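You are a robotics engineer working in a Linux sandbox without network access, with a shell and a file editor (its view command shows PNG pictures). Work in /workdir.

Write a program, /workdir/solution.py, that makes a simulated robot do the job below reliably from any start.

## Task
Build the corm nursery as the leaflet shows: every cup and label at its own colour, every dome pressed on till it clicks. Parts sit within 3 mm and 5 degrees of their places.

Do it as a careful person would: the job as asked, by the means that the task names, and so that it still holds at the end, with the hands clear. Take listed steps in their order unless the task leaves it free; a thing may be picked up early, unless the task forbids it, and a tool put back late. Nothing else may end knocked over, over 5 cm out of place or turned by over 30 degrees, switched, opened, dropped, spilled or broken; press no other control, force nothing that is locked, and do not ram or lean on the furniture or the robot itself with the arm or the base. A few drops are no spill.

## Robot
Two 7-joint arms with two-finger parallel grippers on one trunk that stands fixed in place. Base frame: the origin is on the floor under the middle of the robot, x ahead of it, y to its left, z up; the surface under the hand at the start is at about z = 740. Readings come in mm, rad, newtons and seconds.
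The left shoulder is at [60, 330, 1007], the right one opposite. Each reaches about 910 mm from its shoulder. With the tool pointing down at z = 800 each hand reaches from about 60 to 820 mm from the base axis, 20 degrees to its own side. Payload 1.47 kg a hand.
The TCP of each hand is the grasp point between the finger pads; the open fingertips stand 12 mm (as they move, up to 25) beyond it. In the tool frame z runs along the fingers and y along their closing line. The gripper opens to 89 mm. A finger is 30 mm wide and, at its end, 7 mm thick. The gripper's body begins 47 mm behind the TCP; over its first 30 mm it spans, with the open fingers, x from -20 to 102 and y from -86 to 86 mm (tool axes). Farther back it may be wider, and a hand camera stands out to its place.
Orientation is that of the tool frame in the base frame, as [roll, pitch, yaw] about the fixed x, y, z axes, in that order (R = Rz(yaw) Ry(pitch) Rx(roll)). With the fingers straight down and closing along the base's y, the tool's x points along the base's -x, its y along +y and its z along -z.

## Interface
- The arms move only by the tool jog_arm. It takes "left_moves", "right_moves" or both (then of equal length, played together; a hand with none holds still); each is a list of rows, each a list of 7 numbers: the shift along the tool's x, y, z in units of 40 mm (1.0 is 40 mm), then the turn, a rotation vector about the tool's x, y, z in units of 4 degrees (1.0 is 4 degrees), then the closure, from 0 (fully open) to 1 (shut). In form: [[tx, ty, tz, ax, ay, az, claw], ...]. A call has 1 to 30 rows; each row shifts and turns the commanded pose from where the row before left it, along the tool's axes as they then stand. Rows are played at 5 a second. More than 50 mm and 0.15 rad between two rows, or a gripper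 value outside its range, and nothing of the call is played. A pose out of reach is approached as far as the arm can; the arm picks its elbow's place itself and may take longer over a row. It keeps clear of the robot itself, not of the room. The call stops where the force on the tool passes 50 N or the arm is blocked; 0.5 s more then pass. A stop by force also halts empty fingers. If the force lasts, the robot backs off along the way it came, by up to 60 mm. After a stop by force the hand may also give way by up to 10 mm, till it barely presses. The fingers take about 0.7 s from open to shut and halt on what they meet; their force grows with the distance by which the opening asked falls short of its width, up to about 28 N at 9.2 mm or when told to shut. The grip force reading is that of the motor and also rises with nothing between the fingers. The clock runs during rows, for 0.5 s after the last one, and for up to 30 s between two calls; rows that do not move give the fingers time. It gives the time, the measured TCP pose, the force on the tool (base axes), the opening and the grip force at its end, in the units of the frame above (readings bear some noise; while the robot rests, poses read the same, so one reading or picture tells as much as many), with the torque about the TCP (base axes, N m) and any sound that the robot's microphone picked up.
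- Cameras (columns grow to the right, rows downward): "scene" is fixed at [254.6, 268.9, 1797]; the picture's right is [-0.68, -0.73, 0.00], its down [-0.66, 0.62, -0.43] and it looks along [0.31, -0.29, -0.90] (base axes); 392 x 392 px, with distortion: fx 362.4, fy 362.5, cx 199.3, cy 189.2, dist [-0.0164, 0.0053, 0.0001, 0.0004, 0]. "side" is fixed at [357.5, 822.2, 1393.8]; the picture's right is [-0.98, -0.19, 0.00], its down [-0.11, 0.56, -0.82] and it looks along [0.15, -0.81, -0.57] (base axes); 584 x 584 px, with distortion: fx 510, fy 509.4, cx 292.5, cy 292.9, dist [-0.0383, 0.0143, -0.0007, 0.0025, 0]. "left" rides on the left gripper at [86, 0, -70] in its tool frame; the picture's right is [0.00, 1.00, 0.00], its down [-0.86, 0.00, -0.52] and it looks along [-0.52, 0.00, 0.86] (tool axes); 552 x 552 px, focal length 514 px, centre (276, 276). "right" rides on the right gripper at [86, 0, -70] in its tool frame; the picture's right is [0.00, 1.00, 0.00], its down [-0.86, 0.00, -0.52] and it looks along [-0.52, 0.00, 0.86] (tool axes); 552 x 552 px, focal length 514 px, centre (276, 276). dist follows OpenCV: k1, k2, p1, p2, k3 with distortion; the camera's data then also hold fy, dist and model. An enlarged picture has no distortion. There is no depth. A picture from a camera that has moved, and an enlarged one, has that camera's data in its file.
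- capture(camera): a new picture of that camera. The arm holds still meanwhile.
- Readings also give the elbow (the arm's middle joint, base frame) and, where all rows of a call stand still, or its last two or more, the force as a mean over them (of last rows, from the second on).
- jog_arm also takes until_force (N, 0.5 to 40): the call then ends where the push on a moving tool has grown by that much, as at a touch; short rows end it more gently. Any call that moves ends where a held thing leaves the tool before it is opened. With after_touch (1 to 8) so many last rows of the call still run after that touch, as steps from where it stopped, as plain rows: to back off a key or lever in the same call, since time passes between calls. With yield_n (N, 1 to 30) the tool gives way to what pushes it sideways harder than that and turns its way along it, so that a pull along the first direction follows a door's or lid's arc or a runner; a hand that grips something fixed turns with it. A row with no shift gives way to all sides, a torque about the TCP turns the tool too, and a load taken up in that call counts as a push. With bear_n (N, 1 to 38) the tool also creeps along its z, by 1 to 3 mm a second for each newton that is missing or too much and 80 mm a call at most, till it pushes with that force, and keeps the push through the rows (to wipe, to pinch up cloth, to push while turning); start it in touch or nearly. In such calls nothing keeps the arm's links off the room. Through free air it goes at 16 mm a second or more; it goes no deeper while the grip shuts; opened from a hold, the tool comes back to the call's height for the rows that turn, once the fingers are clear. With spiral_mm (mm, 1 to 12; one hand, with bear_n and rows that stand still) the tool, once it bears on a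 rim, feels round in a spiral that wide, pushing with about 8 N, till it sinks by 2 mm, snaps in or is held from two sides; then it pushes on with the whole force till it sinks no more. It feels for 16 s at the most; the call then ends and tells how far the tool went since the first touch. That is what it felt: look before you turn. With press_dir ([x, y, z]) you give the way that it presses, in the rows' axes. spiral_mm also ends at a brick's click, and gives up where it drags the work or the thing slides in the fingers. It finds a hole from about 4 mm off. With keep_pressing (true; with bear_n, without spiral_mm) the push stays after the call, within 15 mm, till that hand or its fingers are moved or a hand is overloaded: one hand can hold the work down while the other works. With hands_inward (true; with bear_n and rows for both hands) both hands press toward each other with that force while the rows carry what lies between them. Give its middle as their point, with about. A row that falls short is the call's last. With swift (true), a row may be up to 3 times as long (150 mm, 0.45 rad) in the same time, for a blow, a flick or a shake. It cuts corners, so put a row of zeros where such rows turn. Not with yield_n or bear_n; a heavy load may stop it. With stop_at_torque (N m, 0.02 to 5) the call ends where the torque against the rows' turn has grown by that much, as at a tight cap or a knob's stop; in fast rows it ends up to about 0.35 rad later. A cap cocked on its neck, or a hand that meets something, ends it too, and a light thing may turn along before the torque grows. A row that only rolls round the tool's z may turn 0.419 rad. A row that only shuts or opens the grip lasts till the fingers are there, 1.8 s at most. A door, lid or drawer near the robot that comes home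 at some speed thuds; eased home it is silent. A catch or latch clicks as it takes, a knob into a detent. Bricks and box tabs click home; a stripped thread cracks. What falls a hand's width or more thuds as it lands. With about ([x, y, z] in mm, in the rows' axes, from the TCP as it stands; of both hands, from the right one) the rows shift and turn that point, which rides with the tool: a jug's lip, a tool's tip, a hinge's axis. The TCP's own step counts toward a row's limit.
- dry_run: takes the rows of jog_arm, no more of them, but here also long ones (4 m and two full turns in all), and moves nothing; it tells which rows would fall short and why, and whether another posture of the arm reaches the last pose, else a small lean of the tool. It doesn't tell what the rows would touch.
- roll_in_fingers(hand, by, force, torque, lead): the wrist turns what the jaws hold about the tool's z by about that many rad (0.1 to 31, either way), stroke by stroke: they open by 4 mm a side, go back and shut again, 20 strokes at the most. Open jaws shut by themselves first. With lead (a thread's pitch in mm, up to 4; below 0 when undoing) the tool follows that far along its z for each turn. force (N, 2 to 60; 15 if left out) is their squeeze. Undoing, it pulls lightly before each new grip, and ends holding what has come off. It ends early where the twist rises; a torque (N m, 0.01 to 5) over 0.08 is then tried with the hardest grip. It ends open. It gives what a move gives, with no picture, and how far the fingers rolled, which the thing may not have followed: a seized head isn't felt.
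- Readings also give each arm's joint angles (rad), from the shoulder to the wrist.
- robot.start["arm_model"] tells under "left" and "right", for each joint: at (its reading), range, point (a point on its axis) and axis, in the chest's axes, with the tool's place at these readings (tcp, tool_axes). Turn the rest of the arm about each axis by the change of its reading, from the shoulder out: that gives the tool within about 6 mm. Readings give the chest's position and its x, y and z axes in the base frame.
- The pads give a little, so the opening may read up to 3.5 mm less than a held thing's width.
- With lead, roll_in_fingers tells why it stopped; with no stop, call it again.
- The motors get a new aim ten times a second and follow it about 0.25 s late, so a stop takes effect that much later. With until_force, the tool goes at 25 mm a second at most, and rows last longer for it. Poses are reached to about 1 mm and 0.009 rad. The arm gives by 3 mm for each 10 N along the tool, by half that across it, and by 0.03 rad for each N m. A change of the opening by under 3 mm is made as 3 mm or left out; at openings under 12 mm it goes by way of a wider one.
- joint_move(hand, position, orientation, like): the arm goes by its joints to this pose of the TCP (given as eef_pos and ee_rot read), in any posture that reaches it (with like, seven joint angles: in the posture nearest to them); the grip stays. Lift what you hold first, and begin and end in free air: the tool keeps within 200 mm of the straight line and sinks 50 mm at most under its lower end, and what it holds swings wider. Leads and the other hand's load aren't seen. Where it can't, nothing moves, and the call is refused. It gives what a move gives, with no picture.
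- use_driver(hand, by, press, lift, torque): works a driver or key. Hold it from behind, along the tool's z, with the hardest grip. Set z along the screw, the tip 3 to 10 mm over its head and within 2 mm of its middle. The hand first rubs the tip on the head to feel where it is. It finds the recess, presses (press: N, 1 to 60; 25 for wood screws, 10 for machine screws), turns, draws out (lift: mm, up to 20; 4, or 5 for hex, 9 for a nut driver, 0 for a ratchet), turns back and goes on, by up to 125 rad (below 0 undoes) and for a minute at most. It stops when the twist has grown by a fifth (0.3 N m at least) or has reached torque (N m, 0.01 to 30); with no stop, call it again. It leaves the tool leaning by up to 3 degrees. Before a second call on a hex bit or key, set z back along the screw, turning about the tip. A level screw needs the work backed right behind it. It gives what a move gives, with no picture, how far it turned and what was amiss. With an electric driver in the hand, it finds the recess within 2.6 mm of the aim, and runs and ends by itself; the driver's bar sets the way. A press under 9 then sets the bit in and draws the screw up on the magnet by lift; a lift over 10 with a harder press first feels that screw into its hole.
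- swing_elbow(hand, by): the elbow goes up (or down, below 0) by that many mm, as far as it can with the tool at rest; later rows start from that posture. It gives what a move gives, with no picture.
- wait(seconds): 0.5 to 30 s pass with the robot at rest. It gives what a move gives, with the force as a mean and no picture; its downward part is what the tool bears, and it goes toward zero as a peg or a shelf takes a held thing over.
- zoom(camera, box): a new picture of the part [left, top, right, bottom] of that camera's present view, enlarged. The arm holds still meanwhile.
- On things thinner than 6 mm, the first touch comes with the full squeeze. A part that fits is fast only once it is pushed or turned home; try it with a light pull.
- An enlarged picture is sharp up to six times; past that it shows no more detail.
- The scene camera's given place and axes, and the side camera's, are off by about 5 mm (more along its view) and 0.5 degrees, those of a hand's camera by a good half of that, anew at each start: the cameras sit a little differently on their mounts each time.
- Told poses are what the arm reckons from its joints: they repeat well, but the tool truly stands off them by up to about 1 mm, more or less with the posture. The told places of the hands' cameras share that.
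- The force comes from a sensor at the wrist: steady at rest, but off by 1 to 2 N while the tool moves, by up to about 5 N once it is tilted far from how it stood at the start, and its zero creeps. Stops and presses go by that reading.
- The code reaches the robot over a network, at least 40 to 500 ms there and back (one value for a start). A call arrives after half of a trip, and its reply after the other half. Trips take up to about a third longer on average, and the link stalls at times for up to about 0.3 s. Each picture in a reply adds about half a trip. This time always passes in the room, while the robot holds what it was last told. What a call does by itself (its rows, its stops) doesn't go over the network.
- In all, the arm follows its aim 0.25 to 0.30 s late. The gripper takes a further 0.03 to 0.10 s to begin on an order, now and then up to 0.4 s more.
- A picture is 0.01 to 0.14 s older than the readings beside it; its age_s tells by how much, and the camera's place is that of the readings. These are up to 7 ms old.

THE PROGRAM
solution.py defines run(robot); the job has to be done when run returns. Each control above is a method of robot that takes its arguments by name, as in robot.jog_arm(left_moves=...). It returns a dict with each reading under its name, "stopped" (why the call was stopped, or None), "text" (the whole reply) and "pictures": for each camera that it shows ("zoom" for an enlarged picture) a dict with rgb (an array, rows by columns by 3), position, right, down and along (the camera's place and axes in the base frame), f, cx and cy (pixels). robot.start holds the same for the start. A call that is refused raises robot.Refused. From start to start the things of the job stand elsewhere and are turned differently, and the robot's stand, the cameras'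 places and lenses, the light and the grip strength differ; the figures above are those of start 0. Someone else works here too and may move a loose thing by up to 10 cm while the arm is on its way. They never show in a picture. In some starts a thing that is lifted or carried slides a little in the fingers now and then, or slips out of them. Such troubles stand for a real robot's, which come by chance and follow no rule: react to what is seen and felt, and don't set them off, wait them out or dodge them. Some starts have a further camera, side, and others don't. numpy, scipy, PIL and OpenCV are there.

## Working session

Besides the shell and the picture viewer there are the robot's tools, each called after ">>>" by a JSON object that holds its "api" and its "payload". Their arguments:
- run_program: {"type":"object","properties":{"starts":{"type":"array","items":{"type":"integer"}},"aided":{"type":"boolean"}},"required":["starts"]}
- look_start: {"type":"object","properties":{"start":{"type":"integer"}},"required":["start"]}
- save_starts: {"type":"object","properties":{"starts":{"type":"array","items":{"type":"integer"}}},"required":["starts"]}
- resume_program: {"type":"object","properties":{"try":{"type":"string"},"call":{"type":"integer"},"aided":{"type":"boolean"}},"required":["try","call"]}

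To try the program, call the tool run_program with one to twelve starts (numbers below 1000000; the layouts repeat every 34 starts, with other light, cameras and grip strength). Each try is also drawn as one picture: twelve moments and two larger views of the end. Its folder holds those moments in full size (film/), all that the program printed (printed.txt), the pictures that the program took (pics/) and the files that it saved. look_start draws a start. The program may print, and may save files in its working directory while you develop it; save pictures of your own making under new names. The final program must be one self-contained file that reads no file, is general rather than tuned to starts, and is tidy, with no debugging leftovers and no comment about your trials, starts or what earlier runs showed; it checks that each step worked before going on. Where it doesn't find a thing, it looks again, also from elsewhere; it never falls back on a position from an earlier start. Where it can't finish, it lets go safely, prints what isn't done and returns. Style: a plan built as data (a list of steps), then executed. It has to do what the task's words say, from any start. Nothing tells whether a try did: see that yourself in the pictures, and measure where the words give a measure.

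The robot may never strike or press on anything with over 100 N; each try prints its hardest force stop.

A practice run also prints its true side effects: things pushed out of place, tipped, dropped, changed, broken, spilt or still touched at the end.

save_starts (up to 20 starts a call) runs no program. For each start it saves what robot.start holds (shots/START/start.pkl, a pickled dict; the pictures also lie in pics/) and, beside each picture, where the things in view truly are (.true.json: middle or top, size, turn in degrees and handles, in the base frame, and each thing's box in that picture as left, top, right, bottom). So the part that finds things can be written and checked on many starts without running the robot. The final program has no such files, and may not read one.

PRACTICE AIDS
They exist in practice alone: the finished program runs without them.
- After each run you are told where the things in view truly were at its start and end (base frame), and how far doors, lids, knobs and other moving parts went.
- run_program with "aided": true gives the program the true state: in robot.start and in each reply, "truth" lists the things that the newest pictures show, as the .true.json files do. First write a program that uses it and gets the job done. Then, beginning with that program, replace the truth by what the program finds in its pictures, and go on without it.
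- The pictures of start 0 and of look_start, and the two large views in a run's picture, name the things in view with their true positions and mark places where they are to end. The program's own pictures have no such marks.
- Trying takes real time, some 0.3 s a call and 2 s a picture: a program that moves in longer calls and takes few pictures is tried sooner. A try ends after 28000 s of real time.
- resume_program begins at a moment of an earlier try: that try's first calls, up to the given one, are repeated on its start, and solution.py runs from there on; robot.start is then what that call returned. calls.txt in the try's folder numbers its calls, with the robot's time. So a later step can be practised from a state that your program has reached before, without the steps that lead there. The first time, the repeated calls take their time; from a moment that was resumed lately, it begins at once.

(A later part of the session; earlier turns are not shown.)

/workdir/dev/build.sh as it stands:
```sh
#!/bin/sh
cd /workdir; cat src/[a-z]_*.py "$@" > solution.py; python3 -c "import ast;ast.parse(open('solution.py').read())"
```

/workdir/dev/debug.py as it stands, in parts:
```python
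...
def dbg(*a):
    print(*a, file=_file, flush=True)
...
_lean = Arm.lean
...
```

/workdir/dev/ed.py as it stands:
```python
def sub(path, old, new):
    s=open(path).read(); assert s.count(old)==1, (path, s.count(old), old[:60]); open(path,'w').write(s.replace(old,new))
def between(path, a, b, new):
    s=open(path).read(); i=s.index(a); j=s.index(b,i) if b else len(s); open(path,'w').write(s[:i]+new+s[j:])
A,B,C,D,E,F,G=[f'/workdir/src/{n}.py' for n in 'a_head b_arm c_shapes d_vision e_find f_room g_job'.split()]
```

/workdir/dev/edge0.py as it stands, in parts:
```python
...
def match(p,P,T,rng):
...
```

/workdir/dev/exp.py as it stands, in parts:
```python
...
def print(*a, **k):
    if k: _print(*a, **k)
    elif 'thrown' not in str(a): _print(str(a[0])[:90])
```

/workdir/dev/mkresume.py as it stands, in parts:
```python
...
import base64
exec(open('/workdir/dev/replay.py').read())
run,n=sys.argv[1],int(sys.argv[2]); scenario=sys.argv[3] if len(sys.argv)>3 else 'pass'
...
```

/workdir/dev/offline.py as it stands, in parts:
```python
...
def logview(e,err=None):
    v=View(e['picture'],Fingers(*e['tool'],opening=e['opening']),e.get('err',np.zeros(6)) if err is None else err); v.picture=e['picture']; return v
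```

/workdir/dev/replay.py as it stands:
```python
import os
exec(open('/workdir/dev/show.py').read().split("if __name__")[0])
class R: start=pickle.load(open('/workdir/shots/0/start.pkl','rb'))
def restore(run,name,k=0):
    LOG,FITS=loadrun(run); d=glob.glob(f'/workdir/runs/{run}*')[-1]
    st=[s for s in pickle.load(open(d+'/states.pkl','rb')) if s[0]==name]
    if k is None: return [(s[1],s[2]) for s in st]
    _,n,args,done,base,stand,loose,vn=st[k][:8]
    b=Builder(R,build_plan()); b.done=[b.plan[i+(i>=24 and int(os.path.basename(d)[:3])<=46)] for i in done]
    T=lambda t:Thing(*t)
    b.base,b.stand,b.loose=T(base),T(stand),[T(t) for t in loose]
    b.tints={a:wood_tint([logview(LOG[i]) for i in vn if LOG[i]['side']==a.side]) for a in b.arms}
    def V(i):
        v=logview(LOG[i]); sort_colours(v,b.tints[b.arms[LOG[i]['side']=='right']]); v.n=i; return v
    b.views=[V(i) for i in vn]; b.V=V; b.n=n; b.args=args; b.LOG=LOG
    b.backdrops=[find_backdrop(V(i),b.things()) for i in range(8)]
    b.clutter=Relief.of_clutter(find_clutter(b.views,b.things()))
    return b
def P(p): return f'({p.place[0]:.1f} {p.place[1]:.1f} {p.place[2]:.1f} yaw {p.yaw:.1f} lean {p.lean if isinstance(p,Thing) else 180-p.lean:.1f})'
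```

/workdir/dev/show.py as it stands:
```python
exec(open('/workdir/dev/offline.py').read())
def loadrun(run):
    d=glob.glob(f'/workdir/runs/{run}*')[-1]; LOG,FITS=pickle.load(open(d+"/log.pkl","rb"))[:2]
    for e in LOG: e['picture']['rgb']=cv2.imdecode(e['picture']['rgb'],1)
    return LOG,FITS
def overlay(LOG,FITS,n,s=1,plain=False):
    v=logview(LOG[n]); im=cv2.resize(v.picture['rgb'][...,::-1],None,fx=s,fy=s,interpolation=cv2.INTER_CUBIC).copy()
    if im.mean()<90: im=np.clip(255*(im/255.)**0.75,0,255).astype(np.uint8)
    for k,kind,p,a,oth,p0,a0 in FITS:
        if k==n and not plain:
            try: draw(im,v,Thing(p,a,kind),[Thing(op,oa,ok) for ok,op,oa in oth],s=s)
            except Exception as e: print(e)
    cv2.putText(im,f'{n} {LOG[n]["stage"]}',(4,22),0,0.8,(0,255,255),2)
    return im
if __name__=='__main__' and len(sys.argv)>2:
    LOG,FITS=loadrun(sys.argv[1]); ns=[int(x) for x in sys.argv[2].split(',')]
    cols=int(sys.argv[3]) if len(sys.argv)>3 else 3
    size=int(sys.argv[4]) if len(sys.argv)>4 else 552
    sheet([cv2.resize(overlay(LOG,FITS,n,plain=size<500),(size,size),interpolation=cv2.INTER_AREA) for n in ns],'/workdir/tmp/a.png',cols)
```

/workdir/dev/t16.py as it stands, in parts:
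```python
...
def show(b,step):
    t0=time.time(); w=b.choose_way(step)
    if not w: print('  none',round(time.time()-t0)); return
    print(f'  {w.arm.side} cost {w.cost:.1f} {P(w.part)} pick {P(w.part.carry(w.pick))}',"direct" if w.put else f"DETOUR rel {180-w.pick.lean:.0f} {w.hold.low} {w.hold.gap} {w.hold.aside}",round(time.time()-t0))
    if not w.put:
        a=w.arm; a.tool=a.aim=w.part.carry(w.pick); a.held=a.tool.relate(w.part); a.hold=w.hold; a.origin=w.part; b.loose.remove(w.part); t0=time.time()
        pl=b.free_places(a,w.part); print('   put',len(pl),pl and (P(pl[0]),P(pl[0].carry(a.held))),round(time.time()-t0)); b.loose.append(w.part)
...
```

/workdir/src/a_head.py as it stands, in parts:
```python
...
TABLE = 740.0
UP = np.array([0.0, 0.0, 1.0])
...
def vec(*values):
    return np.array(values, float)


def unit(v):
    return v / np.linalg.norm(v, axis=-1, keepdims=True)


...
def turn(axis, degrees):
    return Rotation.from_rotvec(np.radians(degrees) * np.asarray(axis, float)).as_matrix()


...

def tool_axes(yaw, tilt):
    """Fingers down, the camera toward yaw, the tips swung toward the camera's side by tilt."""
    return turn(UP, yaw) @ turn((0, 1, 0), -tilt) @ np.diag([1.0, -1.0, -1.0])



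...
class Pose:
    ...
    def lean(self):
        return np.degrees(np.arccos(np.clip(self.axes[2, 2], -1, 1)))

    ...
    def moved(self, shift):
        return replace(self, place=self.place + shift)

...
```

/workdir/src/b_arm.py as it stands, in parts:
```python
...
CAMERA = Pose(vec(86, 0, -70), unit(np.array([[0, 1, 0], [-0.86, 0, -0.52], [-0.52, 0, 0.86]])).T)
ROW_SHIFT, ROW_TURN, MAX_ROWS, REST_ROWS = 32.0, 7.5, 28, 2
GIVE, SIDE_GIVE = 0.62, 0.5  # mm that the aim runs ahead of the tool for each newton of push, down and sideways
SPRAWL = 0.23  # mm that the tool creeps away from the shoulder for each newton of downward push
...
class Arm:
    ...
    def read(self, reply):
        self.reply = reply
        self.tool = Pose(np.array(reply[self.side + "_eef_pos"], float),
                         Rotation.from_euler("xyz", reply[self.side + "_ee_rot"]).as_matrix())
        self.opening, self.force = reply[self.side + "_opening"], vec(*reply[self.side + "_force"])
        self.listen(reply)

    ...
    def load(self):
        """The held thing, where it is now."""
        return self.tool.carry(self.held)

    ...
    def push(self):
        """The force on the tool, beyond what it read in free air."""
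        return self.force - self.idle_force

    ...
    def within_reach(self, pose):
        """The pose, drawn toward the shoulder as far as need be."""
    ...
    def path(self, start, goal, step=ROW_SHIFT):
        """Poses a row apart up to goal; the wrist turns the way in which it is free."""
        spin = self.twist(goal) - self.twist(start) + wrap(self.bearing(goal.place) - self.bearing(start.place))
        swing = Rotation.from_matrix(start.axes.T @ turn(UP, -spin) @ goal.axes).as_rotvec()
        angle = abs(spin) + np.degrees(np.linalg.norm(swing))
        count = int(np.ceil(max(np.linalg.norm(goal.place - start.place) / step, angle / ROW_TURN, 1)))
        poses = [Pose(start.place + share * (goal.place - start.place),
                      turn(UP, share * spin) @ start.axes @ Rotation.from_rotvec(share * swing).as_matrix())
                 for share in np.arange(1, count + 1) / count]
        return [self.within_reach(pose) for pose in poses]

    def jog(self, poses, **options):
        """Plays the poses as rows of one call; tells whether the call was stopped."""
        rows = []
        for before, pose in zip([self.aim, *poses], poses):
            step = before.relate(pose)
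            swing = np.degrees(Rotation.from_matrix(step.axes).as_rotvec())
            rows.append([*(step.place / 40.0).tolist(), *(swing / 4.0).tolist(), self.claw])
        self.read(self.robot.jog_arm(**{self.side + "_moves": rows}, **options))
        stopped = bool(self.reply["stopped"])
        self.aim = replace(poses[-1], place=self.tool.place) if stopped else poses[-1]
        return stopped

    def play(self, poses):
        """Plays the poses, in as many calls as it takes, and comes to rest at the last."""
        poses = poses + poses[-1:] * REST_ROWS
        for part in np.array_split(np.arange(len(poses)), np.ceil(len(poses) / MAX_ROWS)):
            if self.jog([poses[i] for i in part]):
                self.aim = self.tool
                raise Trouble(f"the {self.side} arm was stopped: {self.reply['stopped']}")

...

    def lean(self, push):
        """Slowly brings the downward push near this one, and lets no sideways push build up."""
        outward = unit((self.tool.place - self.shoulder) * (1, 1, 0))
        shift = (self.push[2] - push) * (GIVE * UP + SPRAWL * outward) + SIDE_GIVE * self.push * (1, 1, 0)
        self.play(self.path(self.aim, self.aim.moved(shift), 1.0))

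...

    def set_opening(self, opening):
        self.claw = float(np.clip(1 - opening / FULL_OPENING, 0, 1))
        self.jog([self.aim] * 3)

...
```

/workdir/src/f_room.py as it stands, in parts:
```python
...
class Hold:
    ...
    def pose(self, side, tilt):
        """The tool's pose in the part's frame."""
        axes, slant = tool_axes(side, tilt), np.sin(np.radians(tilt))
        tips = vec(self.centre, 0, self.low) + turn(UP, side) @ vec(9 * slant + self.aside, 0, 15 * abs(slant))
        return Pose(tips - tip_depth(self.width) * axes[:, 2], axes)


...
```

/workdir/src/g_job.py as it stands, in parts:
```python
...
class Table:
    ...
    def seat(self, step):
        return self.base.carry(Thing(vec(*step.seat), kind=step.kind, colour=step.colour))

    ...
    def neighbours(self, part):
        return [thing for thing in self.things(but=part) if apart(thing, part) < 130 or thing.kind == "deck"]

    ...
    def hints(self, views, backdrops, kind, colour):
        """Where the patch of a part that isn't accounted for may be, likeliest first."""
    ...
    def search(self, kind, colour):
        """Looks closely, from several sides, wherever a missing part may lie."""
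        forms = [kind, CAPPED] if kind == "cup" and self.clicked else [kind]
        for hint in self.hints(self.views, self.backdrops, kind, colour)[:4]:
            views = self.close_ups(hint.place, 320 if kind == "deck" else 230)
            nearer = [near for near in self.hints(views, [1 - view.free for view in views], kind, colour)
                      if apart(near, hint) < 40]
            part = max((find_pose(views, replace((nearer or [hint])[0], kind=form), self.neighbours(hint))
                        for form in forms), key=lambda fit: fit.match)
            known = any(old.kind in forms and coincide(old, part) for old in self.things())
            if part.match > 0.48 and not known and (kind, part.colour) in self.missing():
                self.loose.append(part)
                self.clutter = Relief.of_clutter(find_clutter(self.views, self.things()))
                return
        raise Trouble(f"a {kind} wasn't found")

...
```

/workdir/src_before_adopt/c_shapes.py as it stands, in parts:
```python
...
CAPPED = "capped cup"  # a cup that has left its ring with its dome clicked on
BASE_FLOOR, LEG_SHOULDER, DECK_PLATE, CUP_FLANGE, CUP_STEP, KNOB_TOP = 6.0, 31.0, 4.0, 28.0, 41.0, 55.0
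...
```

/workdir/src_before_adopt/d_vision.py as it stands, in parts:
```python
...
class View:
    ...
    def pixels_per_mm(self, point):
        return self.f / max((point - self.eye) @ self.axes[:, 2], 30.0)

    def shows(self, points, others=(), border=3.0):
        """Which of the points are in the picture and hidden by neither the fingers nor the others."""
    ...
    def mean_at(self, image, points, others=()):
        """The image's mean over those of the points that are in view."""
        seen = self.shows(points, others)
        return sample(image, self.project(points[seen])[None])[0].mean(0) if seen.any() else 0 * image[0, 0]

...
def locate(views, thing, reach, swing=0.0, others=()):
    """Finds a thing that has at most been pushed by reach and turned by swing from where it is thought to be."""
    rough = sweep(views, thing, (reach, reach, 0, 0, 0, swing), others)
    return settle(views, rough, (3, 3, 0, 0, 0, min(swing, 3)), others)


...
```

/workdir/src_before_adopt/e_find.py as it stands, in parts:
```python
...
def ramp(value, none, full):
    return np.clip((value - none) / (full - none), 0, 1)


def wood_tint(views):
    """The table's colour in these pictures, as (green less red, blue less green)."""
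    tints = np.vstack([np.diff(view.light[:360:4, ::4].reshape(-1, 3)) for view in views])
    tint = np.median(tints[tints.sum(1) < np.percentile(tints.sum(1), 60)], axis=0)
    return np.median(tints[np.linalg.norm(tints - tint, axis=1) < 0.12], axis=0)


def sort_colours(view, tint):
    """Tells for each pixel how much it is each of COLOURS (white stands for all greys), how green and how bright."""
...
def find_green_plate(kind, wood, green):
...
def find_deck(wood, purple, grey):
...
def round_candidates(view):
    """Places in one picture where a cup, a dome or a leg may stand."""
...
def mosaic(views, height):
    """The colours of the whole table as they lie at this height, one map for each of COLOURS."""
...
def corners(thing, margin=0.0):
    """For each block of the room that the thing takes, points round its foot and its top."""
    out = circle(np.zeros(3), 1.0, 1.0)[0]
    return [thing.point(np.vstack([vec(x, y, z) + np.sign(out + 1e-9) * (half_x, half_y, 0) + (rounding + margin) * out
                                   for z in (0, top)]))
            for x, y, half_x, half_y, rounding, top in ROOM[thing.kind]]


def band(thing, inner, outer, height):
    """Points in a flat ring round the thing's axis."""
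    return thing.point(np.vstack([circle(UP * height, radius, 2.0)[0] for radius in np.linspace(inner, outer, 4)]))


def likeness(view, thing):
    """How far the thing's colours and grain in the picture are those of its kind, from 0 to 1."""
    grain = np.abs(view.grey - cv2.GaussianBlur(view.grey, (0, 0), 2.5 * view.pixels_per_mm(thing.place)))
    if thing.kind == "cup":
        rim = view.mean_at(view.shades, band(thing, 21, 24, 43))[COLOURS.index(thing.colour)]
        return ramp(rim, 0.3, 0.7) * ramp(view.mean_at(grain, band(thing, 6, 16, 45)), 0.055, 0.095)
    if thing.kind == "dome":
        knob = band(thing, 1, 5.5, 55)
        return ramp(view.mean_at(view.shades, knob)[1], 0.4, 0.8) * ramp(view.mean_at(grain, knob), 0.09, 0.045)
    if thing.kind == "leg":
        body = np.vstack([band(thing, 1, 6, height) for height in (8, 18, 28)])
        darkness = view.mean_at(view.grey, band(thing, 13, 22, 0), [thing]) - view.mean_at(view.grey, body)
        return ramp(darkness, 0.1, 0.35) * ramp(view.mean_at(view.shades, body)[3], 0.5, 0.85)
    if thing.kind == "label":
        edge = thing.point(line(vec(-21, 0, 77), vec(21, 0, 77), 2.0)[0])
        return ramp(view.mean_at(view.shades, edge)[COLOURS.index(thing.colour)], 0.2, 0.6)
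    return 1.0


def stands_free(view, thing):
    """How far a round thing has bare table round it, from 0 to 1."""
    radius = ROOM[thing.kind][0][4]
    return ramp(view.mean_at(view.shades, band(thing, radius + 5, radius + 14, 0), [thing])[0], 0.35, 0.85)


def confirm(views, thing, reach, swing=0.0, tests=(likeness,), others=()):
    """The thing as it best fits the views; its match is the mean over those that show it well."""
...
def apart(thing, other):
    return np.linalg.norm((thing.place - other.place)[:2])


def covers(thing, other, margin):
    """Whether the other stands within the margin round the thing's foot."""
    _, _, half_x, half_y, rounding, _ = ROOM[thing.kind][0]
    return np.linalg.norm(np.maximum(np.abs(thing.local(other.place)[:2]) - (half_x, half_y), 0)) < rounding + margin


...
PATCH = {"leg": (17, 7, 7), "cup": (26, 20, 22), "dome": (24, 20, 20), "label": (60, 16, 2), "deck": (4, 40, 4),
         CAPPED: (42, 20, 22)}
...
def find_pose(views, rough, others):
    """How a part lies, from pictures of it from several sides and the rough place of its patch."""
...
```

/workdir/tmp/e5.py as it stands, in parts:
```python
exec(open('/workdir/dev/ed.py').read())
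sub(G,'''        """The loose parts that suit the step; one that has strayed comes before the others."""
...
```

```bash
cd /workdir; f(){ sed 's/ off \[[^]]*\]//' | grep -v "^  look\|^scan\|fit v[0-9]*+\|DOES NOT" | cut -c1-${1:-170}; }; tail -n 130 runs/047_start97/dbg.txt | f 300 | uniq | head -30; echo; sed -n 255,290p runs/047_start97/dbg.txt | f | grep -v "^    t[0-9]* 3r.*1[01][0-9][0-9]\.[0-9] yaw"; echo;  sed -n 1618,1632p runs/047_start98/dbg.txt | f;  sed -n 1738,1746p runs/047_start98/dbg.txt | f
```

```text
   hints [(486, 106, 804, 0.8), (394, 64, 804, 0.22)]
   pose from [486. 106. 804.] 13s
   pose from [486. 106. 804.] 15s
search ['cup', 'purple']
   hints [(388, 64, 804, 0.41), (604, 496, 804, 0.33)]
   hints [(386, 66, 804, 0.43)]
   pose from [386.  66. 804.] 15s
   pose from [386.  66. 804.] 17s
search ['dome']
   hints [(460, 210, 760, 0.82), (440, 74, 814, 0.5), (612, 510, 781, 0.32)]
   hints [(460, 212, 760, 0.81), (238, 170, 760, 0.6)]
   pose from [460. 212. 760.] 15s
search ['dome']
   hints [(440, 74, 814, 0.5), (612, 510, 781, 0.32), (550, 508, 760, 0.19)]
   hints [(170, 138, 760, 0.62), (170, 140, 760, 0.62), (170, 142, 760, 0.62)]
   pose from [440.  74. 814.] 15s
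choose_way ['white cup 2 in its ring']
  left cost 51.5 (859.5 314.4 766.6 yaw -70.7 lean 91.3) pick (835.6 372.0 777.9 yaw 93.0 lean 45.2) DETOUR rel 50 low 36 gap 18 aside 0.0
pick 
    fit v254 capped cup (859.5 314.8 766.6 yaw -70.8 lean 91.3) d [-0.  -0.3 -0. ] r [-0. -0. -0.] m 0.60
    t2692 3r  (835.8 371.9 840.6 yaw 92.9 lean 45.2) F [-0.2, 0.9, -0.1] op 67.5 
    t2694 11r unti5.0 (835.2 372.1 785.8 yaw 92.9 lean 45.2) F [-0.2, 0.8, 0.2] op 67.5 
    t2697 10r unti3.0 (835.9 372.1 776.3 yaw 92.9 lean 45.2) F [-0.1, 1.0, 0.5] op 67.5 ['touch']
    t2699 3r  (835.5 372.1 775.8 yaw 92.9 lean 45.0) F [-0.3, 0.8, -0.1] op 49.7 
set_down 
posture left [-3.0 -1.1 2.1 0.8 1.7 1.5 1.2] -> [-3.0 -1.1 2.1 0.8 1.7 1.5 1.2] False None
    t2706 18r  (769.2 412.4 1035.5 yaw 81.7 lean 37.4) F [-0.3, 0.7, -1.1] op 49.7 ['left hand out of reach, approached as far as the arm can: row 3 (row 3: joint 1 at its end (1 is at the shoulder); short by 7.0 mm and 0.035 rad)'][-3.1 -1.2 1.5 0.7 2.0 1.9 1.1]
empty_hands 
set_down 
empty_hands 

    fit v61 deck (484.3 83.7 777.0 yaw 162.8 lean 0.0) d [-0.  -0.2  0. ] r [ 0.  -0.   0.1] m 0.77
    t617 3r  (521.6 33.3 870.4 yaw -57.3 lean 0.1) F [0.4, 0.3, -0.5] op 50.0 
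    t619 7r unti5.0 (521.6 33.1 838.7 yaw -57.3 lean 0.1) F [0.4, 0.3, -0.4] op 50.0 
    t621 3r  (521.6 33.2 838.6 yaw -57.3 lean 0.1) F [0.5, 0.4, -0.3] op 50.0 
    t625 20r unti4.0 (522.6 33.3 805.4 yaw -57.3 lean 0.1) F [0.2, 0.7, 0.3] op 50.0 ['touch']
    t628 10r bear5 (522.9 33.1 805.2 yaw -57.3 lean 0.2) F [-2.2, 2.2, 5.9] op 50.0 
    t630 3r  (522.7 33.2 805.3 yaw -57.3 lean 0.1) F [0.4, 0.3, -0.1] op 58.8 
    fit v62 cup (522.4 34.1 753.1 yaw 162.8 lean 0.2) d [-0.1  0.1  0.1] r [ 0.2 -0.   0. ] m 0.74
choose_way ['purple cup 2 in its ring']
  NO WAY
drag 
    t646 14r unti2.5 (791.4 325.2 837.4 yaw 31.2 lean 14.8) F [0.5, 0.6, 0.9] op 0.0 ['touch']
    t650 20r bear4 (751.0 300.5 822.8 yaw 31.1 lean 14.8) F [0.9, 0.7, -0.1] op 0.0 
!! fit: no hand gets both to a cup and to its seat
empty_hands 
    t654 3r  (750.8 300.8 857.6 yaw 31.2 lean 14.8) F [0.7, 0.5, -0.1] op 8.0 
take_stock 
base 486,83 0.81; stand 572,487 0.78; cupp 564,405 0.57; dome 609,-169 0.70; dome 692,-236 0.65; dome 543,-88 0.56; dome 453,-116 0.55; dome 792,-109 0.53; dome 343,-98 0
inspect 

    t3782 10r bear5 (483.7 -28.0 866.3 yaw 31.2 lean 24.9) F [-1.5, -0.4, 4.8] op 16.0 
    t3784 lean 1.5 (483.7 -28.1 866.3 yaw 31.2 lean 24.9) push [-0.2  0.7  2.8]
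    t3785 3r  (483.9 -27.8 865.4 yaw 31.2 lean 24.9) F [-1.6, -0.5, 0.2] op 33.6 
    fit v261 capped cup (488.1 -23.9 752.3 yaw -88.7 lean 0.4) d [ 0.2 -0.1 -0.7] r [ 0.1 -0.4  0. ] m 0.74
   CUPS -24 90 -35 | 13 36 -173 | 0 0 77 | 0 0 -123 | 0 0 136 | 0 0 80
choose_way ['purple cup 3 in its ring']
  right cost 96.2 (942.0 -379.8 765.7 yaw 54.6 lean 90.2) pick (875.2 -460.1 779.0 yaw -120.4 lean 31.5) DETOUR rel 80 low 85.0 gap 18 aside 0.0
pick 
    t3800 3r  (520.2 -620.4 1109.9 yaw -19.9 lean 0.1) F [-0.6, 0.1, -0.2] op 88.8 
    fit v262 capped cup (941.6 -380.5 765.7 yaw 54.2 lean 90.2) d [ 0.3 -0.7 -0. ] r [-0.   0.  -0.4] m 0.71
    t3807 3r  (874.3 -460.8 886.8 yaw -120.9 lean 31.5) F [0.6, -0.1, -0.3] op 33.6 
    t3811 22r unti5.0 (875.7 -460.6 838.7 yaw -120.7 lean 32.1) F [3.3, 0.2, 0.0] op 33.2 ['touch']
!! pick: the hand met something on its way to the capped cup
   CUPS -24 90 -35 | 0 0 -78 | 0 0 81 | -24 90 84 | 0 0 130 | 0 0 81
choose_way ['purple cup 3 in its ring']
  right cost 98.2 (941.8 -379.5 766.2 yaw 54.6 lean 90.5) pick (872.1 -465.6 778.0 yaw 70.7 lean 41.8) DETOUR rel 60 low 85.0 gap 18 aside 0.0
pick 
    fit v294 capped cup (942.1 -379.1 766.2 yaw 54.7 lean 90.5) d [0.2 0.4 0. ] r [-0.   0.   0.1] m 0.74
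    t4091 3r  (872.1 -465.4 892.3 yaw 70.8 lean 41.8) F [1.2, -0.2, -1.6] op 34.4 
    t4094 23r unti5.0 (872.7 -465.7 848.2 yaw 70.7 lean 41.6) F [1.2, -0.5, -1.5] op 34.4 ['touch']
!! pick: the hand met something on its way to the capped cup
```

```bash
cd /workdir; f(){ sed 's/ off \[[^]]*\]//' | grep -v "^  look\|^scan\|DOES NOT" | cut -c1-${1:-170}; }; sed -n 1,60p runs/047_start97/dbg.txt | f 400 | grep -v "^    t[0-9]* 3r"; sed -n 270,330p runs/047_start97/dbg.txt | f 300| grep -v "^    t[0-9]* 3r\|fit v" | head; python3 dev/show.py 047_start97 0,1,2,16,17,18 3 450
```

```text
measure_mounts 
[array([ 0.8 ,  2.12, -4.59, -0.04,  0.23, -0.1 ]), array([-1.37,  0.3 ,  1.73,  0.09, -0.11,  0.07])]
take_stock 
base 485,85 0.69; stand 572,487 0.80; deck 764,84 0.88; cupw 643,394 0.70; cupw 484,317 0.66; cupw 685,308 0.65; cupp 565,405 0.51; leg 338,-231 0.75; dome 611,-170 0.72; leg 539,-178 0.68; leg 702,-94 0.66; dome 788,324 0.66; leg 735,-157 0.64; dome 344,-96 0.60; dome 693,-236 0.59; dome 544,-89 0.56; dome 793,-110 0.55
inspect 
search ['cup', 'purple']
   hints [(604, 496, 807, 0.31), (570, 272, 762, 0.26), (780, 298, 780, 0.19)]
   hints [(572, 290, 762, 0.5), (598, 494, 795, 0.24)]
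   pose from [598. 494. 795.] 12s
    fit v16+ cup (581.3 490.6 804.3 yaw 28.7 lean 175.3) d [-16.7  -3.4   9.3] r [173.1  44.3  -7.1] m 0.25
   hints [(584, 280, 762, 0.29)]
   pose from [584. 280. 762.] 15s
    fit v20+ cup (571.7 285.4 740.5 yaw -120.0 lean 0.0) d [-12.3   5.4 -21.5] r [   0.    0. -120.] m 0.89
search ['cup', 'purple']
   hints [(604, 496, 807, 0.31), (780, 298, 780, 0.19)]
   hints [(598, 494, 795, 0.23)]
   pose from [598. 494. 795.] 12s
    fit v24+ cup (581.2 489.9 807.2 yaw 50.3 lean 175.6) d [-16.8  -4.1  12.2] r [161.2  75.7  -6.2] m 0.26
   hints [(798, 308, 804, 0.18)]
   pose from [798. 308. 804.] 18s
empty_hands 
take_stock 
base 486,83 0.81; stand 572,487 0.78; cupp 564,405 0.57; dome 609,-169 0.70; dome 692,-236 0.65; dome 543,-88 0.56; dome 453,-116 0.55; dome 792,-109 0.53; dome 343,-98 0.52; cupp 788,324 0.49
inspect 
choose_way ['purple cup 2 in its ring']
  left cost 0.8 (564.3 405.1 740.0 yaw -0.0 lean 0.0) pick (564.3 405.1 792.1 yaw -0.0 lean 0.0) direct
pick 
    t763 10r unti5.0 (565.0 406.6 792.7 yaw 0.0 lean 0.1) F [0.3, 0.4, 0.0] op 67.5 
put 
    t774 2r unti5.0 (455.7 55.2 838.8 yaw 22.8 lean 0.3) F [0.5, 0.5, -0.6] op 49.3 
```

View /workdir/tmp/a.png

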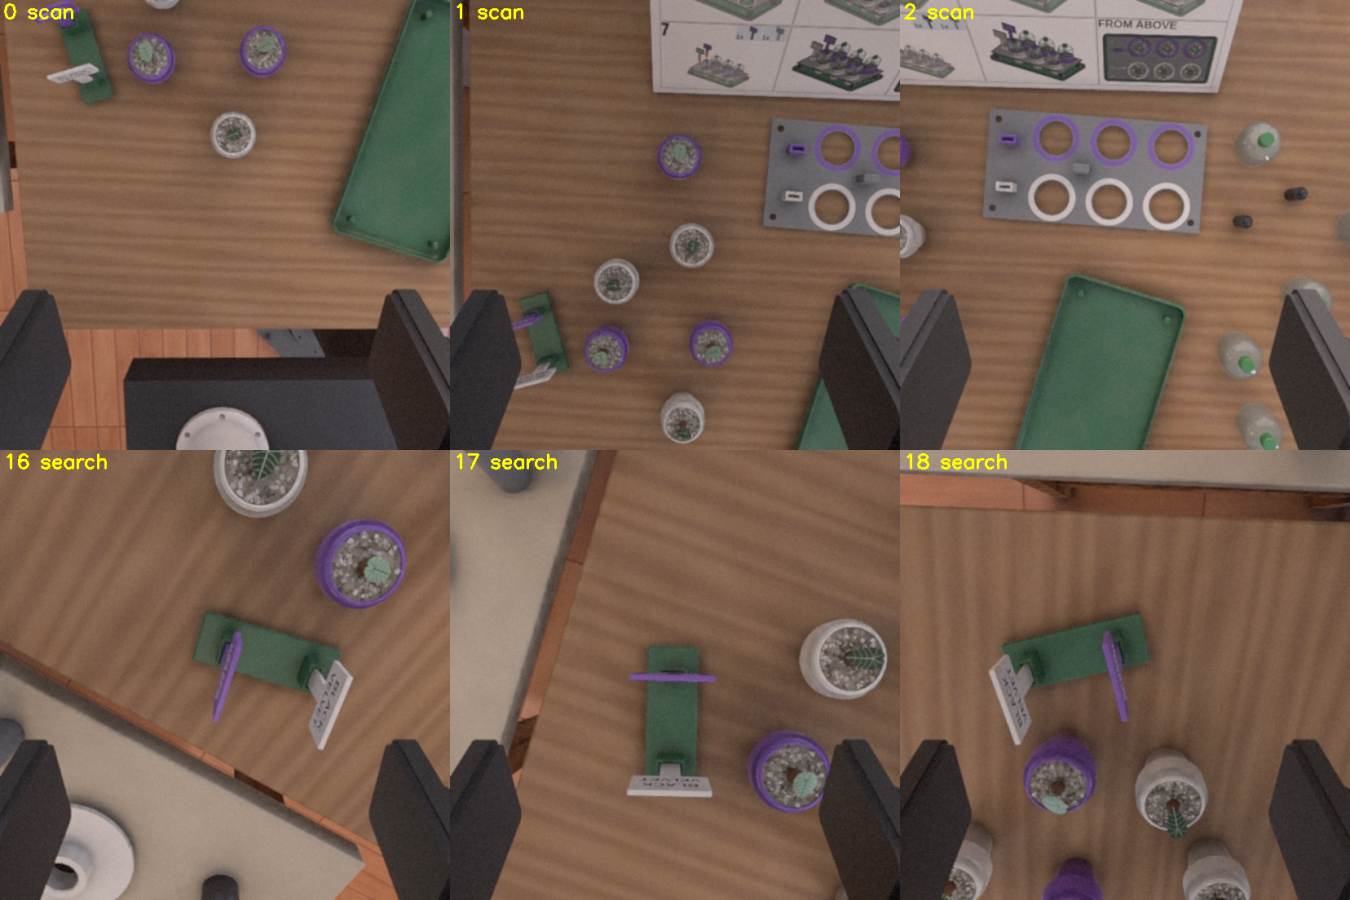

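```bash
cd /workdir; cat > /tmp/stats.py <<'E'
exec(open('/workdir/dev/show.py').read().split("if __name__")[0])
import os
from multiprocessing import Pool
def first_views(d):
    LOG=pickle.load(open(d+'/log.pkl','rb'))[0]
    errs={s:[e['err'] for e in LOG if e['side']==s][-1] for s in ('left','right')}
    out=[]
    for e in LOG[:8]:
        e={k:e[k] for k in ('picture','tool','opening','side')}; e['err']=errs[e['side']]; out.append(e)
    return out
seen={}
for d in sorted(glob.glob('/workdir/runs/0*_start*')):
    if os.path.exists(d+'/log.pkl') and int(os.path.basename(d)[:3])>=12:
        try:
            v=first_views(d); txt=open(d+'/dbg.txt').read()
            if 'measure_mounts' in txt and isinstance(v[0]['picture']['rgb'],np.ndarray) and v[0]['picture']['rgb'].ndim<3: seen[int(d.split('start')[1])]=v
        except Exception as e: pass
pickle.dump(seen,open('/workdir/tmp/first.pkl','wb')); print(len(seen),sorted(seen))
E
time python3 /tmp/stats.py; ls shots | tr '\n' ' '
```

```text
46 [8, 35, 40, 41, 42, 43, 44, 45, 46, 47, 48, 49, 51, 52, 53, 54, 55, 65, 66, 67, 68, 69, 70, 71, 72, 73, 74, 75, 76, 77, 78, 79, 80, 81, 82, 83, 85, 86, 87, 88, 93, 94, 95, 96, 97, 98]
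0 1 10 11 12 13 14 15 16 17 18 19 2 20 21 22 23 24 25 26 27 28 29 3 30 31 32 33 4 5 6 7 8 9 
real	0m11.949s
user	0m1.647s
sys	0m4.181s
```

```bash
cd /workdir; cat > /tmp/stats2.py <<'E'
exec(open('/workdir/dev/show.py').read().split("if __name__")[0])
from multiprocessing import Pool
FIRST=pickle.load(open('/workdir/tmp/first.pkl','rb'))
def truth(s):
    out=[]
    for f in glob.glob(f'/workdir/shots/{s%34}/pics/*.true.json'):
        j=json.load(open(f)); j=j if isinstance(j,list) else j.get('things',j)
        for t in j:
            c=np.array(t['centre'],float)
            if not any(n==t['name'] and np.linalg.norm(c-p)<3 for n,p in out): out.append((t['name'],c))
    return out
def views_of(s):
    vs=[]
    for e in FIRST[s]:
        e=dict(e,picture=dict(e['picture'],rgb=cv2.imdecode(e['picture']['rgb'],1))); vs.append(logview(e))
    for part in (vs[:4],vs[4:]):
        t=wood_tint(part)
        for v in part: sort_colours(v,t)
    return vs
def work(s):
    vs=views_of(s); T=truth(s); rows=[]
    wood, green, purple, grey = mosaic(vs, TABLE + BASE_FLOOR)
    taken=[find_green_plate('base',wood,green),find_green_plate('stand',wood,green),find_deck(wood,purple,grey)]
    tried=[]
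    for guess in (g for v in vs for g in round_candidates(v)):
        if not any(o.sort==guess.sort and apart(o,guess)<6 for o in tried) and not any(covers(t,guess,3) for t in taken): tried.append(guess)
    for g in tried:
        fit=confirm(vs,g,5,tests=(likeness,stands_free))
        seen=np.array([v.shows(np.vstack(corners(g))).mean() for v in vs]); per=[]
        for v,sh in zip(vs,seen):
            if sh>0.85*seen.max():
                f=locate([v],g,5); grain=np.abs(v.grey-cv2.GaussianBlur(v.grey,(0,0),2.5*v.pixels_per_mm(f.place)))
                per.append(dict(m=f.match,rim=v.mean_at(v.shades,band(f,21,24,43)),mid=v.mean_at(v.shades,band(f,6,16,45)),grain=v.mean_at(grain,band(f,6,16,45)),
                  knob=v.mean_at(v.shades,band(f,1,5.5,55)),kgrain=v.mean_at(grain,band(f,1,5.5,55)),free=stands_free(v,f),like=likeness(v,f)))
        near=[n for n,c in T if np.linalg.norm(c[:2]-fit.place[:2])<12]
        rows.append((s,g.kind,g.colour,fit.place[:2].round(),fit.match,near[0] if near else None,per))
    return rows,T
if __name__=='__main__':
    R=Pool(2).map(work,sorted(FIRST)); pickle.dump(R,open('/workdir/tmp/cands.pkl','wb'))
E
time python3 /tmp/stats2.py; cat > /tmp/s3.py <<'E'
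import pickle,numpy as np,collections
np.set_printoptions(precision=2,suppress=True,linewidth=200)
R=pickle.load(open('/workdir/tmp/cands.pkl','rb'))
G=collections.defaultdict(list)
for rows,T in R:
    for r in rows: G[r[1],r[2],r[5]].append(r)
for k,v in sorted(G.items(),key=str):
    m=np.array([r[4] for r in v]); P=[p for r in v for p in r[6] if p['m']>0.3]
    q=lambda f:np.percentile([f(p) for p in P],[1,10,50,90,99]) if P else ''
    print(k,len(v),'match',np.percentile(m,[0,2,10,50,90,100]))
    if k[2] and 'leg' not in k[0] and P: print('     m',q(lambda p:p['m']),'grain',q(lambda p:p['grain']*10),'rimP',q(lambda p:p['rim'][2]),'\n     knobG',q(lambda p:p['knob'][1]),'kgrain',q(lambda p:p['kgrain']*10),'midP',q(lambda p:p['mid'][2]))
E
python3 /tmp/s3.py
```

```text
('cup', 'purple', 'purple corm cup') 158 match [0.31 0.42 0.67 0.8  0.85 0.91]
     m [0.61 0.72 0.8  0.85 0.9 ] grain [0.75 0.93 1.23 1.91 2.14] rimP [0.64 0.87 0.95 0.99 1.  ] 
     knobG [0.16 0.35 0.6  0.8  0.88] kgrain [0.54 0.83 1.59 2.36 2.77] midP [0.   0.   0.   0.   0.04]
('cup', 'white', 'clear dome') 243 match [0.   0.   0.   0.01 0.13 0.25]
     m [0.31 0.33 0.42 0.51 0.58] grain [0.38 0.43 0.57 0.76 0.94] rimP [0. 0. 0. 0. 0.] 
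     knobG [0.82 0.93 1.   1.   1.  ] kgrain [0.26 0.42 0.74 1.18 1.73] midP [0. 0. 0. 0. 0.]
('cup', 'white', 'white corm cup') 238 match [0.19 0.44 0.69 0.78 0.82 0.87]
     m [0.43 0.7  0.76 0.82 0.85] grain [0.93 1.11 1.42 2.13 2.49] rimP [0. 0. 0. 0. 0.] 
     knobG [0.01 0.23 0.49 0.72 0.85] kgrain [1.   1.17 1.63 2.49 3.6 ] midP [0. 0. 0. 0. 0.]
('cup', 'white', None) 2670 match [0.   0.   0.   0.   0.01 0.4 ]
('dome', None, 'clear dome') 103 match [0.36 0.41 0.51 0.59 0.67 0.81]
     m [0.37 0.46 0.57 0.71 0.81] grain [0.4  0.46 0.63 0.84 0.98] rimP [0. 0. 0. 0. 0.] 
     knobG [1. 1. 1. 1. 1.] kgrain [0.2  0.24 0.33 0.43 0.73] midP [0. 0. 0. 0. 0.]
('dome', None, 'purple corm cup') 257 match [0.   0.   0.   0.   0.32 0.73]
     m [0.34 0.41 0.58 0.73 0.8 ] grain [0.73 0.96 1.26 1.88 2.14] rimP [0.2  0.38 0.65 0.93 0.98] 
     knobG [0.06 0.39 0.75 0.89 0.96] kgrain [0.5  0.67 1.23 2.18 2.82] midP [0.   0.   0.01 0.11 0.14]
('dome', None, 'white corm cup') 269 match [0.   0.   0.   0.   0.   0.01]
     m [0.33 0.4  0.57 0.73 0.81] grain [0.95 1.14 1.49 2.16 2.49] rimP [0. 0. 0. 0. 0.] 
     knobG [0.01 0.32 0.7  0.88 0.94] kgrain [0.96 1.19 1.72 2.72 3.52] midP [0. 0. 0. 0. 0.]
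('dome', None, None) 447 match [0.   0.   0.   0.   0.65 0.81]
('leg', None, 'clear dome') 71 match [0. 0. 0. 0. 0. 0.]
('leg', None, 'deck leg') 224 match [0.   0.   0.53 0.68 0.75 0.83]
('leg', None, 'white corm cup') 20 match [0. 0. 0. 0. 0. 0.]
('leg', None, None) 2942 match [0.   0.   0.   0.   0.   0.37]
real	6m39.206s
user	12m36.992s
sys	0m1.774s
```

```bash
cd /workdir; cat > /tmp/l.py <<'E'
import re,glob,numpy as np
np.set_printoptions(precision=2,suppress=True,linewidth=200)
rows=[]
for f in glob.glob('/workdir/runs/04[3-7]*/dbg.txt'):
    side=None;prev=None
    for l in open(f):
        m=re.match(r'  look \d+ (\w+)',l)
        if m: side=m.group(1)
        if l.startswith(('press_home','CYCLE','steady')): prev=None
        m=re.match(r'    t\d+ lean ([\d.]+) \(([-\d.]+) ([-\d.]+) ([-\d.]+) yaw ([-\d.]+) lean ([\d.]+)\) push \[([^\]]*)\]',l)
        if m and float(m.group(6))<5 and float(m.group(4))>870:
            want=float(m.group(1)); p=np.array([float(m.group(i)) for i in (2,3,4)]); F=np.array(m.group(7).split(),float)
            o=p[:2]-(60,330 if side=='left' else -330); r=np.linalg.norm(o); o/=r; t=np.array([-o[1],o[0]])*(1 if side=='left' else -1)
            cur=(want,F[:2]@o,F[:2]@t,F[2],p[:2]@o,p[:2]@t,p[2],r,p)
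            if prev and np.linalg.norm(prev[-1]-p)<5: rows.append((want,*prev[1:4],*cur[1:4],(p-prev[-1])[:2]@o,(p-prev[-1])[:2]@t,p[2]-prev[6],r))
            prev=cur
A=np.array(rows)
for w in (14,18,22,7,3,1):
    B=A[A[:,0]==w]; print(w,len(B),'before',B[:,1:4].mean(0),B[:,1:4].std(0),'after',B[:,4:7].mean(0),B[:,4:7].std(0),'shift',B[:,7:10].mean(0),B[:,7:10].std(0))
    X=np.c_[B[:,1:3],np.ones(len(B)),(B[:,10]-550)/100]
    for k in (4,5,6):
        c=np.linalg.lstsq(X,B[:,k],rcond=None)[0]; print('      ',c,'res',(B[:,k]-X@c).std().round(2))
E
python3 /tmp/l.py
```

```text
14 115 before [ 0.08 -0.03  6.1 ] [0.51 0.39 0.84] after [-0.25 -0.07 12.46] [0.71 0.34 1.18] shift [-0.15 -0.05 -0.13] [0.29 0.18 0.09]
       [-0.56  0.05 -0.27  0.63] res 0.57
       [-0.08 -0.01 -0.08  0.13] res 0.33
       [ 0.85  0.04 12.57 -1.58] res 0.71
18 184 before [-0.1  -0.02 10.13] [0.71 0.48 3.19] after [-0.33 -0.16 16.27] [0.71 0.5  0.99] shift [-0.22 -0.07 -0.16] [0.3  0.18 0.16]
       [-0.2   0.03 -0.35  0.18] res 0.69
       [-0.08 -0.15 -0.16  0.18] res 0.48
       [ 0.16 -0.14 16.27 -0.54] res 0.92
22 111 before [-0.36 -0.09 16.39] [0.59 0.33 0.81] after [ 0.62 -0.02 19.39] [0.92 0.4  0.96] shift [-0.09 -0.06 -0.78] [0.31 0.24 0.26]
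       [-0.37 -0.21  0.36  0.79] res 0.8
       [ 0.1  -0.09 -0.01  0.1 ] res 0.39
       [ 0.58 -0.03 19.7  -0.8 ] res 0.82
7 160 before [ 0.36 -0.09 18.82] [0.97 0.54 3.15] after [ 0.44 -0.06  9.81] [0.98 0.52 1.55] shift [0.2  0.04 0.04] [0.21 0.11 0.08]
       [-0.27  0.02  0.54 -0.25] res 0.91
       [-0.06 -0.28 -0.06  0.01] res 0.5
       [0.35 0.35 9.71 1.01] res 1.24
3 137 before [ 0.5  -0.05  9.97] [0.97 0.5  1.59] after [ 0.05 -0.05  4.74] [0.68 0.45 1.12] shift [0.11 0.02 0.02] [0.25 0.12 0.07]
       [-0.14 -0.17  0.13 -0.4 ] res 0.63
       [-0.03  0.02 -0.02 -0.09] res 0.44
       [ 0.14 -0.02  4.62  0.97] res 0.94
1 136 before [ 0.05 -0.04  4.76] [0.68 0.45 1.1 ] after [-0.24 -0.02  2.42] [0.48 0.28 0.72] shift [0.05 0.01 0.05] [0.23 0.17 0.25]
       [-0.02 -0.03 -0.23 -0.26] res 0.45
       [-0.01  0.06 -0.01  0.01] res 0.28
       [0.3  0.18 2.4  0.32] res 0.67
```

```bash
cd /workdir; ls runs/047_start95; sed -n 500,503p runs/047_start95/calls.txt | cut -c1-300; grep -rh "mean" runs/00*/printed.txt runs/01*/printed.txt runs/02*/printed.txt 2>/dev/null | head -5 | cut -c1-300; python3 -c "
import pickle; s=pickle.load(open('shots/0/start.pkl','rb')); print(list(s))"; grep -h "mean" runs/0[0-2]*/dbg.txt | head -3 | cut -c1-300
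```

```text
calls.txt
dbg.txt
film
film.png
log.pkl
pics
printed.txt
solution.py
states.pkl
500 1164.8 s jog_arm
501 1167.8 s joint_move
502 1170.0 s jog_arm
503 1172.2 s jog_arm
left_mean force: [0.11, -0.78, 0.1]
right_mean force: [-5.14, -3.28, 19.2]
['stopped', 'text', 't', 'left_eef_pos', 'left_ee_rot', 'left_force', 'left_torque', 'left_opening', 'left_finger_force', 'left_joint angles', 'left_elbow', 'right_eef_pos', 'right_ee_rot', 'right_force', 'right_torque', 'right_opening', 'right_finger_force', 'right_joint angles', 'right_elbow', 'chest position', 'chest axes', 'pictures', 'arm_model']
```

```bash
cd /workdir; python3 - <<'E'
exec(open('dev/ed.py').read())
between(B,'    def lean(self, push):','    def set_opening(','''    def lean(self, push, step=1.0):
        """Slowly brings the downward push near this one, and lets no sideways push build up."""
        outward = unit((self.tool.place - self.shoulder) * (1, 1, 0))
        shift = (self.push[2] - push) * (GIVE * UP + SPRAWL * outward) + SIDE_GIVE * self.push * (1, 1, 0)
        self.play(self.path(self.aim, self.aim.moved(shift), step))

    def ease_off(self):
        """Takes the push off bit by bit, so that the fingertips drag nothing along, and lifts them away."""
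        for _ in range(10):
            if self.push[2] > 0.4:
                self.lean(0.55 * self.push[2] - 0.9, 0.12 + 0.03 * self.push[2])
        self.lean(self.push[2] - 1.5, 0.2)
        self.play(self.path(self.aim, self.aim.moved(UP * 3), 0.5))

''')
between(B,'        count = int(np.ceil(max(np.linalg.norm(goal.place - start.place) / step','    def jog(','''        poses = [self.within_reach(Pose(
            start.place + share * (goal.place - start.place),
            turn(UP, share * spin) @ start.axes @ Rotation.from_rotvec(share * swing).as_matrix()))
            for share in shares(max(np.linalg.norm(goal.place - start.place) / step, angle / ROW_TURN))]
        return [pose.moved((1 - share) * (before.place - pose.place)) for before, pose in zip([start, *poses], poses)
                for share in shares(np.linalg.norm(pose.place - before.place) / LONGEST_SHIFT)]

''')
sub(B,'ROW_SHIFT, ROW_TURN, MAX_ROWS, REST_ROWS = 32.0, 7.5, 28, 2','ROW_SHIFT, LONGEST_SHIFT, ROW_TURN, MAX_ROWS, REST_ROWS = 32.0, 46.0, 7.5, 28, 2')
sub(A,'''def tool_axes(''','''def shares(least):
    """Even steps up to 1, at least so many."""
    count = max(int(np.ceil(least)), 1)
    return np.arange(1, count + 1) / count


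def tool_axes(''')
sub(E,'''        return ramp(rim, 0.3, 0.7) * ramp(view.mean_at(grain, band(thing, 6, 16, 45)), 0.055, 0.095)
''','''        soil = band(thing, 6, 16, 45)
        if thing.colour == "purple":
            return ramp(rim, 0.3, 0.7) * ramp(view.mean_at(view.shades, soil)[2], 0.4, 0.15)
        return ramp(rim, 0.3, 0.7) * ramp(view.mean_at(grain, soil), 0.055, 0.095)
''')
sub(G,'''        """Looks closely, from several sides, wherever a missing part may lie."""
        forms = [kind, CAPPED] if kind == "cup" and self.clicked else [kind]
        for hint in self.hints(self.views, self.backdrops, kind, colour)[:4]:
''','''        """Looks closely, from several sides, wherever a missing part may lie, and then at the seats in which it may stick."""
        forms = [kind, CAPPED] if kind == "cup" and self.clicked else [kind]
        seats = [self.seat(step).moved(UP * PATCH[kind][0]) for step in self.plan
                 if (step.kind, step.colour) == (kind, colour) and step not in self.done]
        for hint in self.hints(self.views, self.backdrops, kind, colour)[:4] + seats[:2]:
''')
E
sed -n '/^def find_pose/,$p' src/e_find.py | head -8; cat > /tmp/t.py <<'E'
exec(open('/workdir/dev/replay.py').read())
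b=restore('047_start95','search',0)
step=[s for s in b.plan if s.kind=='cup'][5]; hint=b.seat(step).moved(UP*26)
views=[b.V(i) for i in range(125,129)]
near=[n for n in b.hints(views,[1-v.free for v in views],'cup','purple') if apart(n,hint)<40]; print([P(n) for n in near])
for form in ('cup',CAPPED):
    f=find_pose(views,replace((near or [hint])[0],kind=form),b.neighbours(hint)); print(P(f),f.match,f.colour)
arm=b.arms[0]; arm.aim=Pose(vec(769.2,412.4,1035.5),tool_axes(81.7,37.4))
p=[arm.aim]+arm.path(arm.aim,arm.aim.moved(UP*60)); print([np.linalg.norm(a.place-c.place).round() for a,c in zip(p,p[1:])])
print(len(arm.path(arm.rest,arm.rest)), len(arm.path(arm.rest,arm.rest.moved(UP*3),0.5)))
E
sed -i 's/b.done=\[b.plan\[i+(i>=24 and int(os.path.basename(d)\[:3\])<=46)\] for i in done\]/b.done=[b.plan[i+(i>=24 and int(os.path.basename(d)[:3])<=46)] for i in done]/' dev/replay.py; python3 /tmp/t.py
```

```text
def find_pose(views, rough, others):
    """How a part lies, from pictures of it from several sides and the rough place of its patch."""
    if rough.kind == "deck":
        ways = [rough.axes @ turn(UP, yaw) @ turn((0, 1, 0), pitch) @ turn((1, 0, 0), roll)
                for yaw in (-5, 0, 5) for pitch in range(-21, 22, 7) for roll in range(-36, 37, 9)]
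    else:
        ways = attitudes(rough.kind)
    guesses = [replace(rough, place=rough.place - axes[:, 2] * PATCH[rough.kind][0], axes=axes) for axes in ways]
[]
(617.2 -125.8 752.3 yaw -142.7 lean 0.0) 0.45346320346320346 purple
(616.3 -128.6 754.1 yaw 86.9 lean 0.0) 0.8337801608579088 purple
[np.float64(41.0), np.float64(32.0)]
1 6
```

```bash
cd /workdir; dev/build.sh; awk 'length>120' solution.py | wc -l; awk '{print length}' solution.py | sort -n | tail -3; python3 - <<'E'
import re,ast
s=open('/workdir/solution.py').read()
t=ast.parse(s)
names=[n.name for n in ast.walk(t) if isinstance(n,(ast.FunctionDef,ast.ClassDef))]+[x.id for n in t.body if isinstance(n,ast.Assign) for tg in n.targets for x in ast.walk(tg) if isinstance(x,ast.Name)]+[a.asname or a.name for n in t.body if isinstance(n,(ast.Import,ast.ImportFrom)) for a in n.names]
print([n for n in names if len(re.findall(r'\b'+n+r'\b',s))<2])
attrs={n.attr for n in ast.walk(t) if isinstance(n,ast.Attribute) and isinstance(n.ctx,ast.Store)}
print([a for a in attrs if not any(isinstance(n,ast.Attribute) and n.attr==a and isinstance(n.ctx,ast.Load) for n in ast.walk(t))])
for f in ast.walk(t):
    if isinstance(f,ast.FunctionDef):
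        st={n.id for n in ast.walk(f) if isinstance(n,ast.Name) and isinstance(n.ctx,ast.Store)}|{a.arg for a in f.args.args}
        ld={n.id for n in ast.walk(f) if isinstance(n,ast.Name) and isinstance(n.ctx,ast.Load)}
        if st-ld-{'_','self'}: print(f.name,st-ld-{'_','self'})
print([s[:m.start()].count('\n') for m in re.finditer(r'\n\n\n\n',s)])
E
sed -i 's/def lean(self, push):\n//' dev/debug.py; python3 - <<'E'
exec(open('/workdir/dev/ed.py').read())
sub('/workdir/dev/debug.py','''def lean(self, push):
    _lean(self, push); dbg(f"    t{self.reply['t']:.0f} lean {push} ''','''def lean(self, push, step=1.0):
    _lean(self, push, step); dbg(f"    t{self.reply['t']:.0f} lean {push:.1f} ''')
E
dev/build.sh dev/debug.py
```

```text
24
127
127
129
['run']
[]
find_deck {'wood'}
edges {'eye'}
edges {'eye'}
hides {'eye'}
prepare {'step'}
press_loose {'step'}
[53, 829]
```

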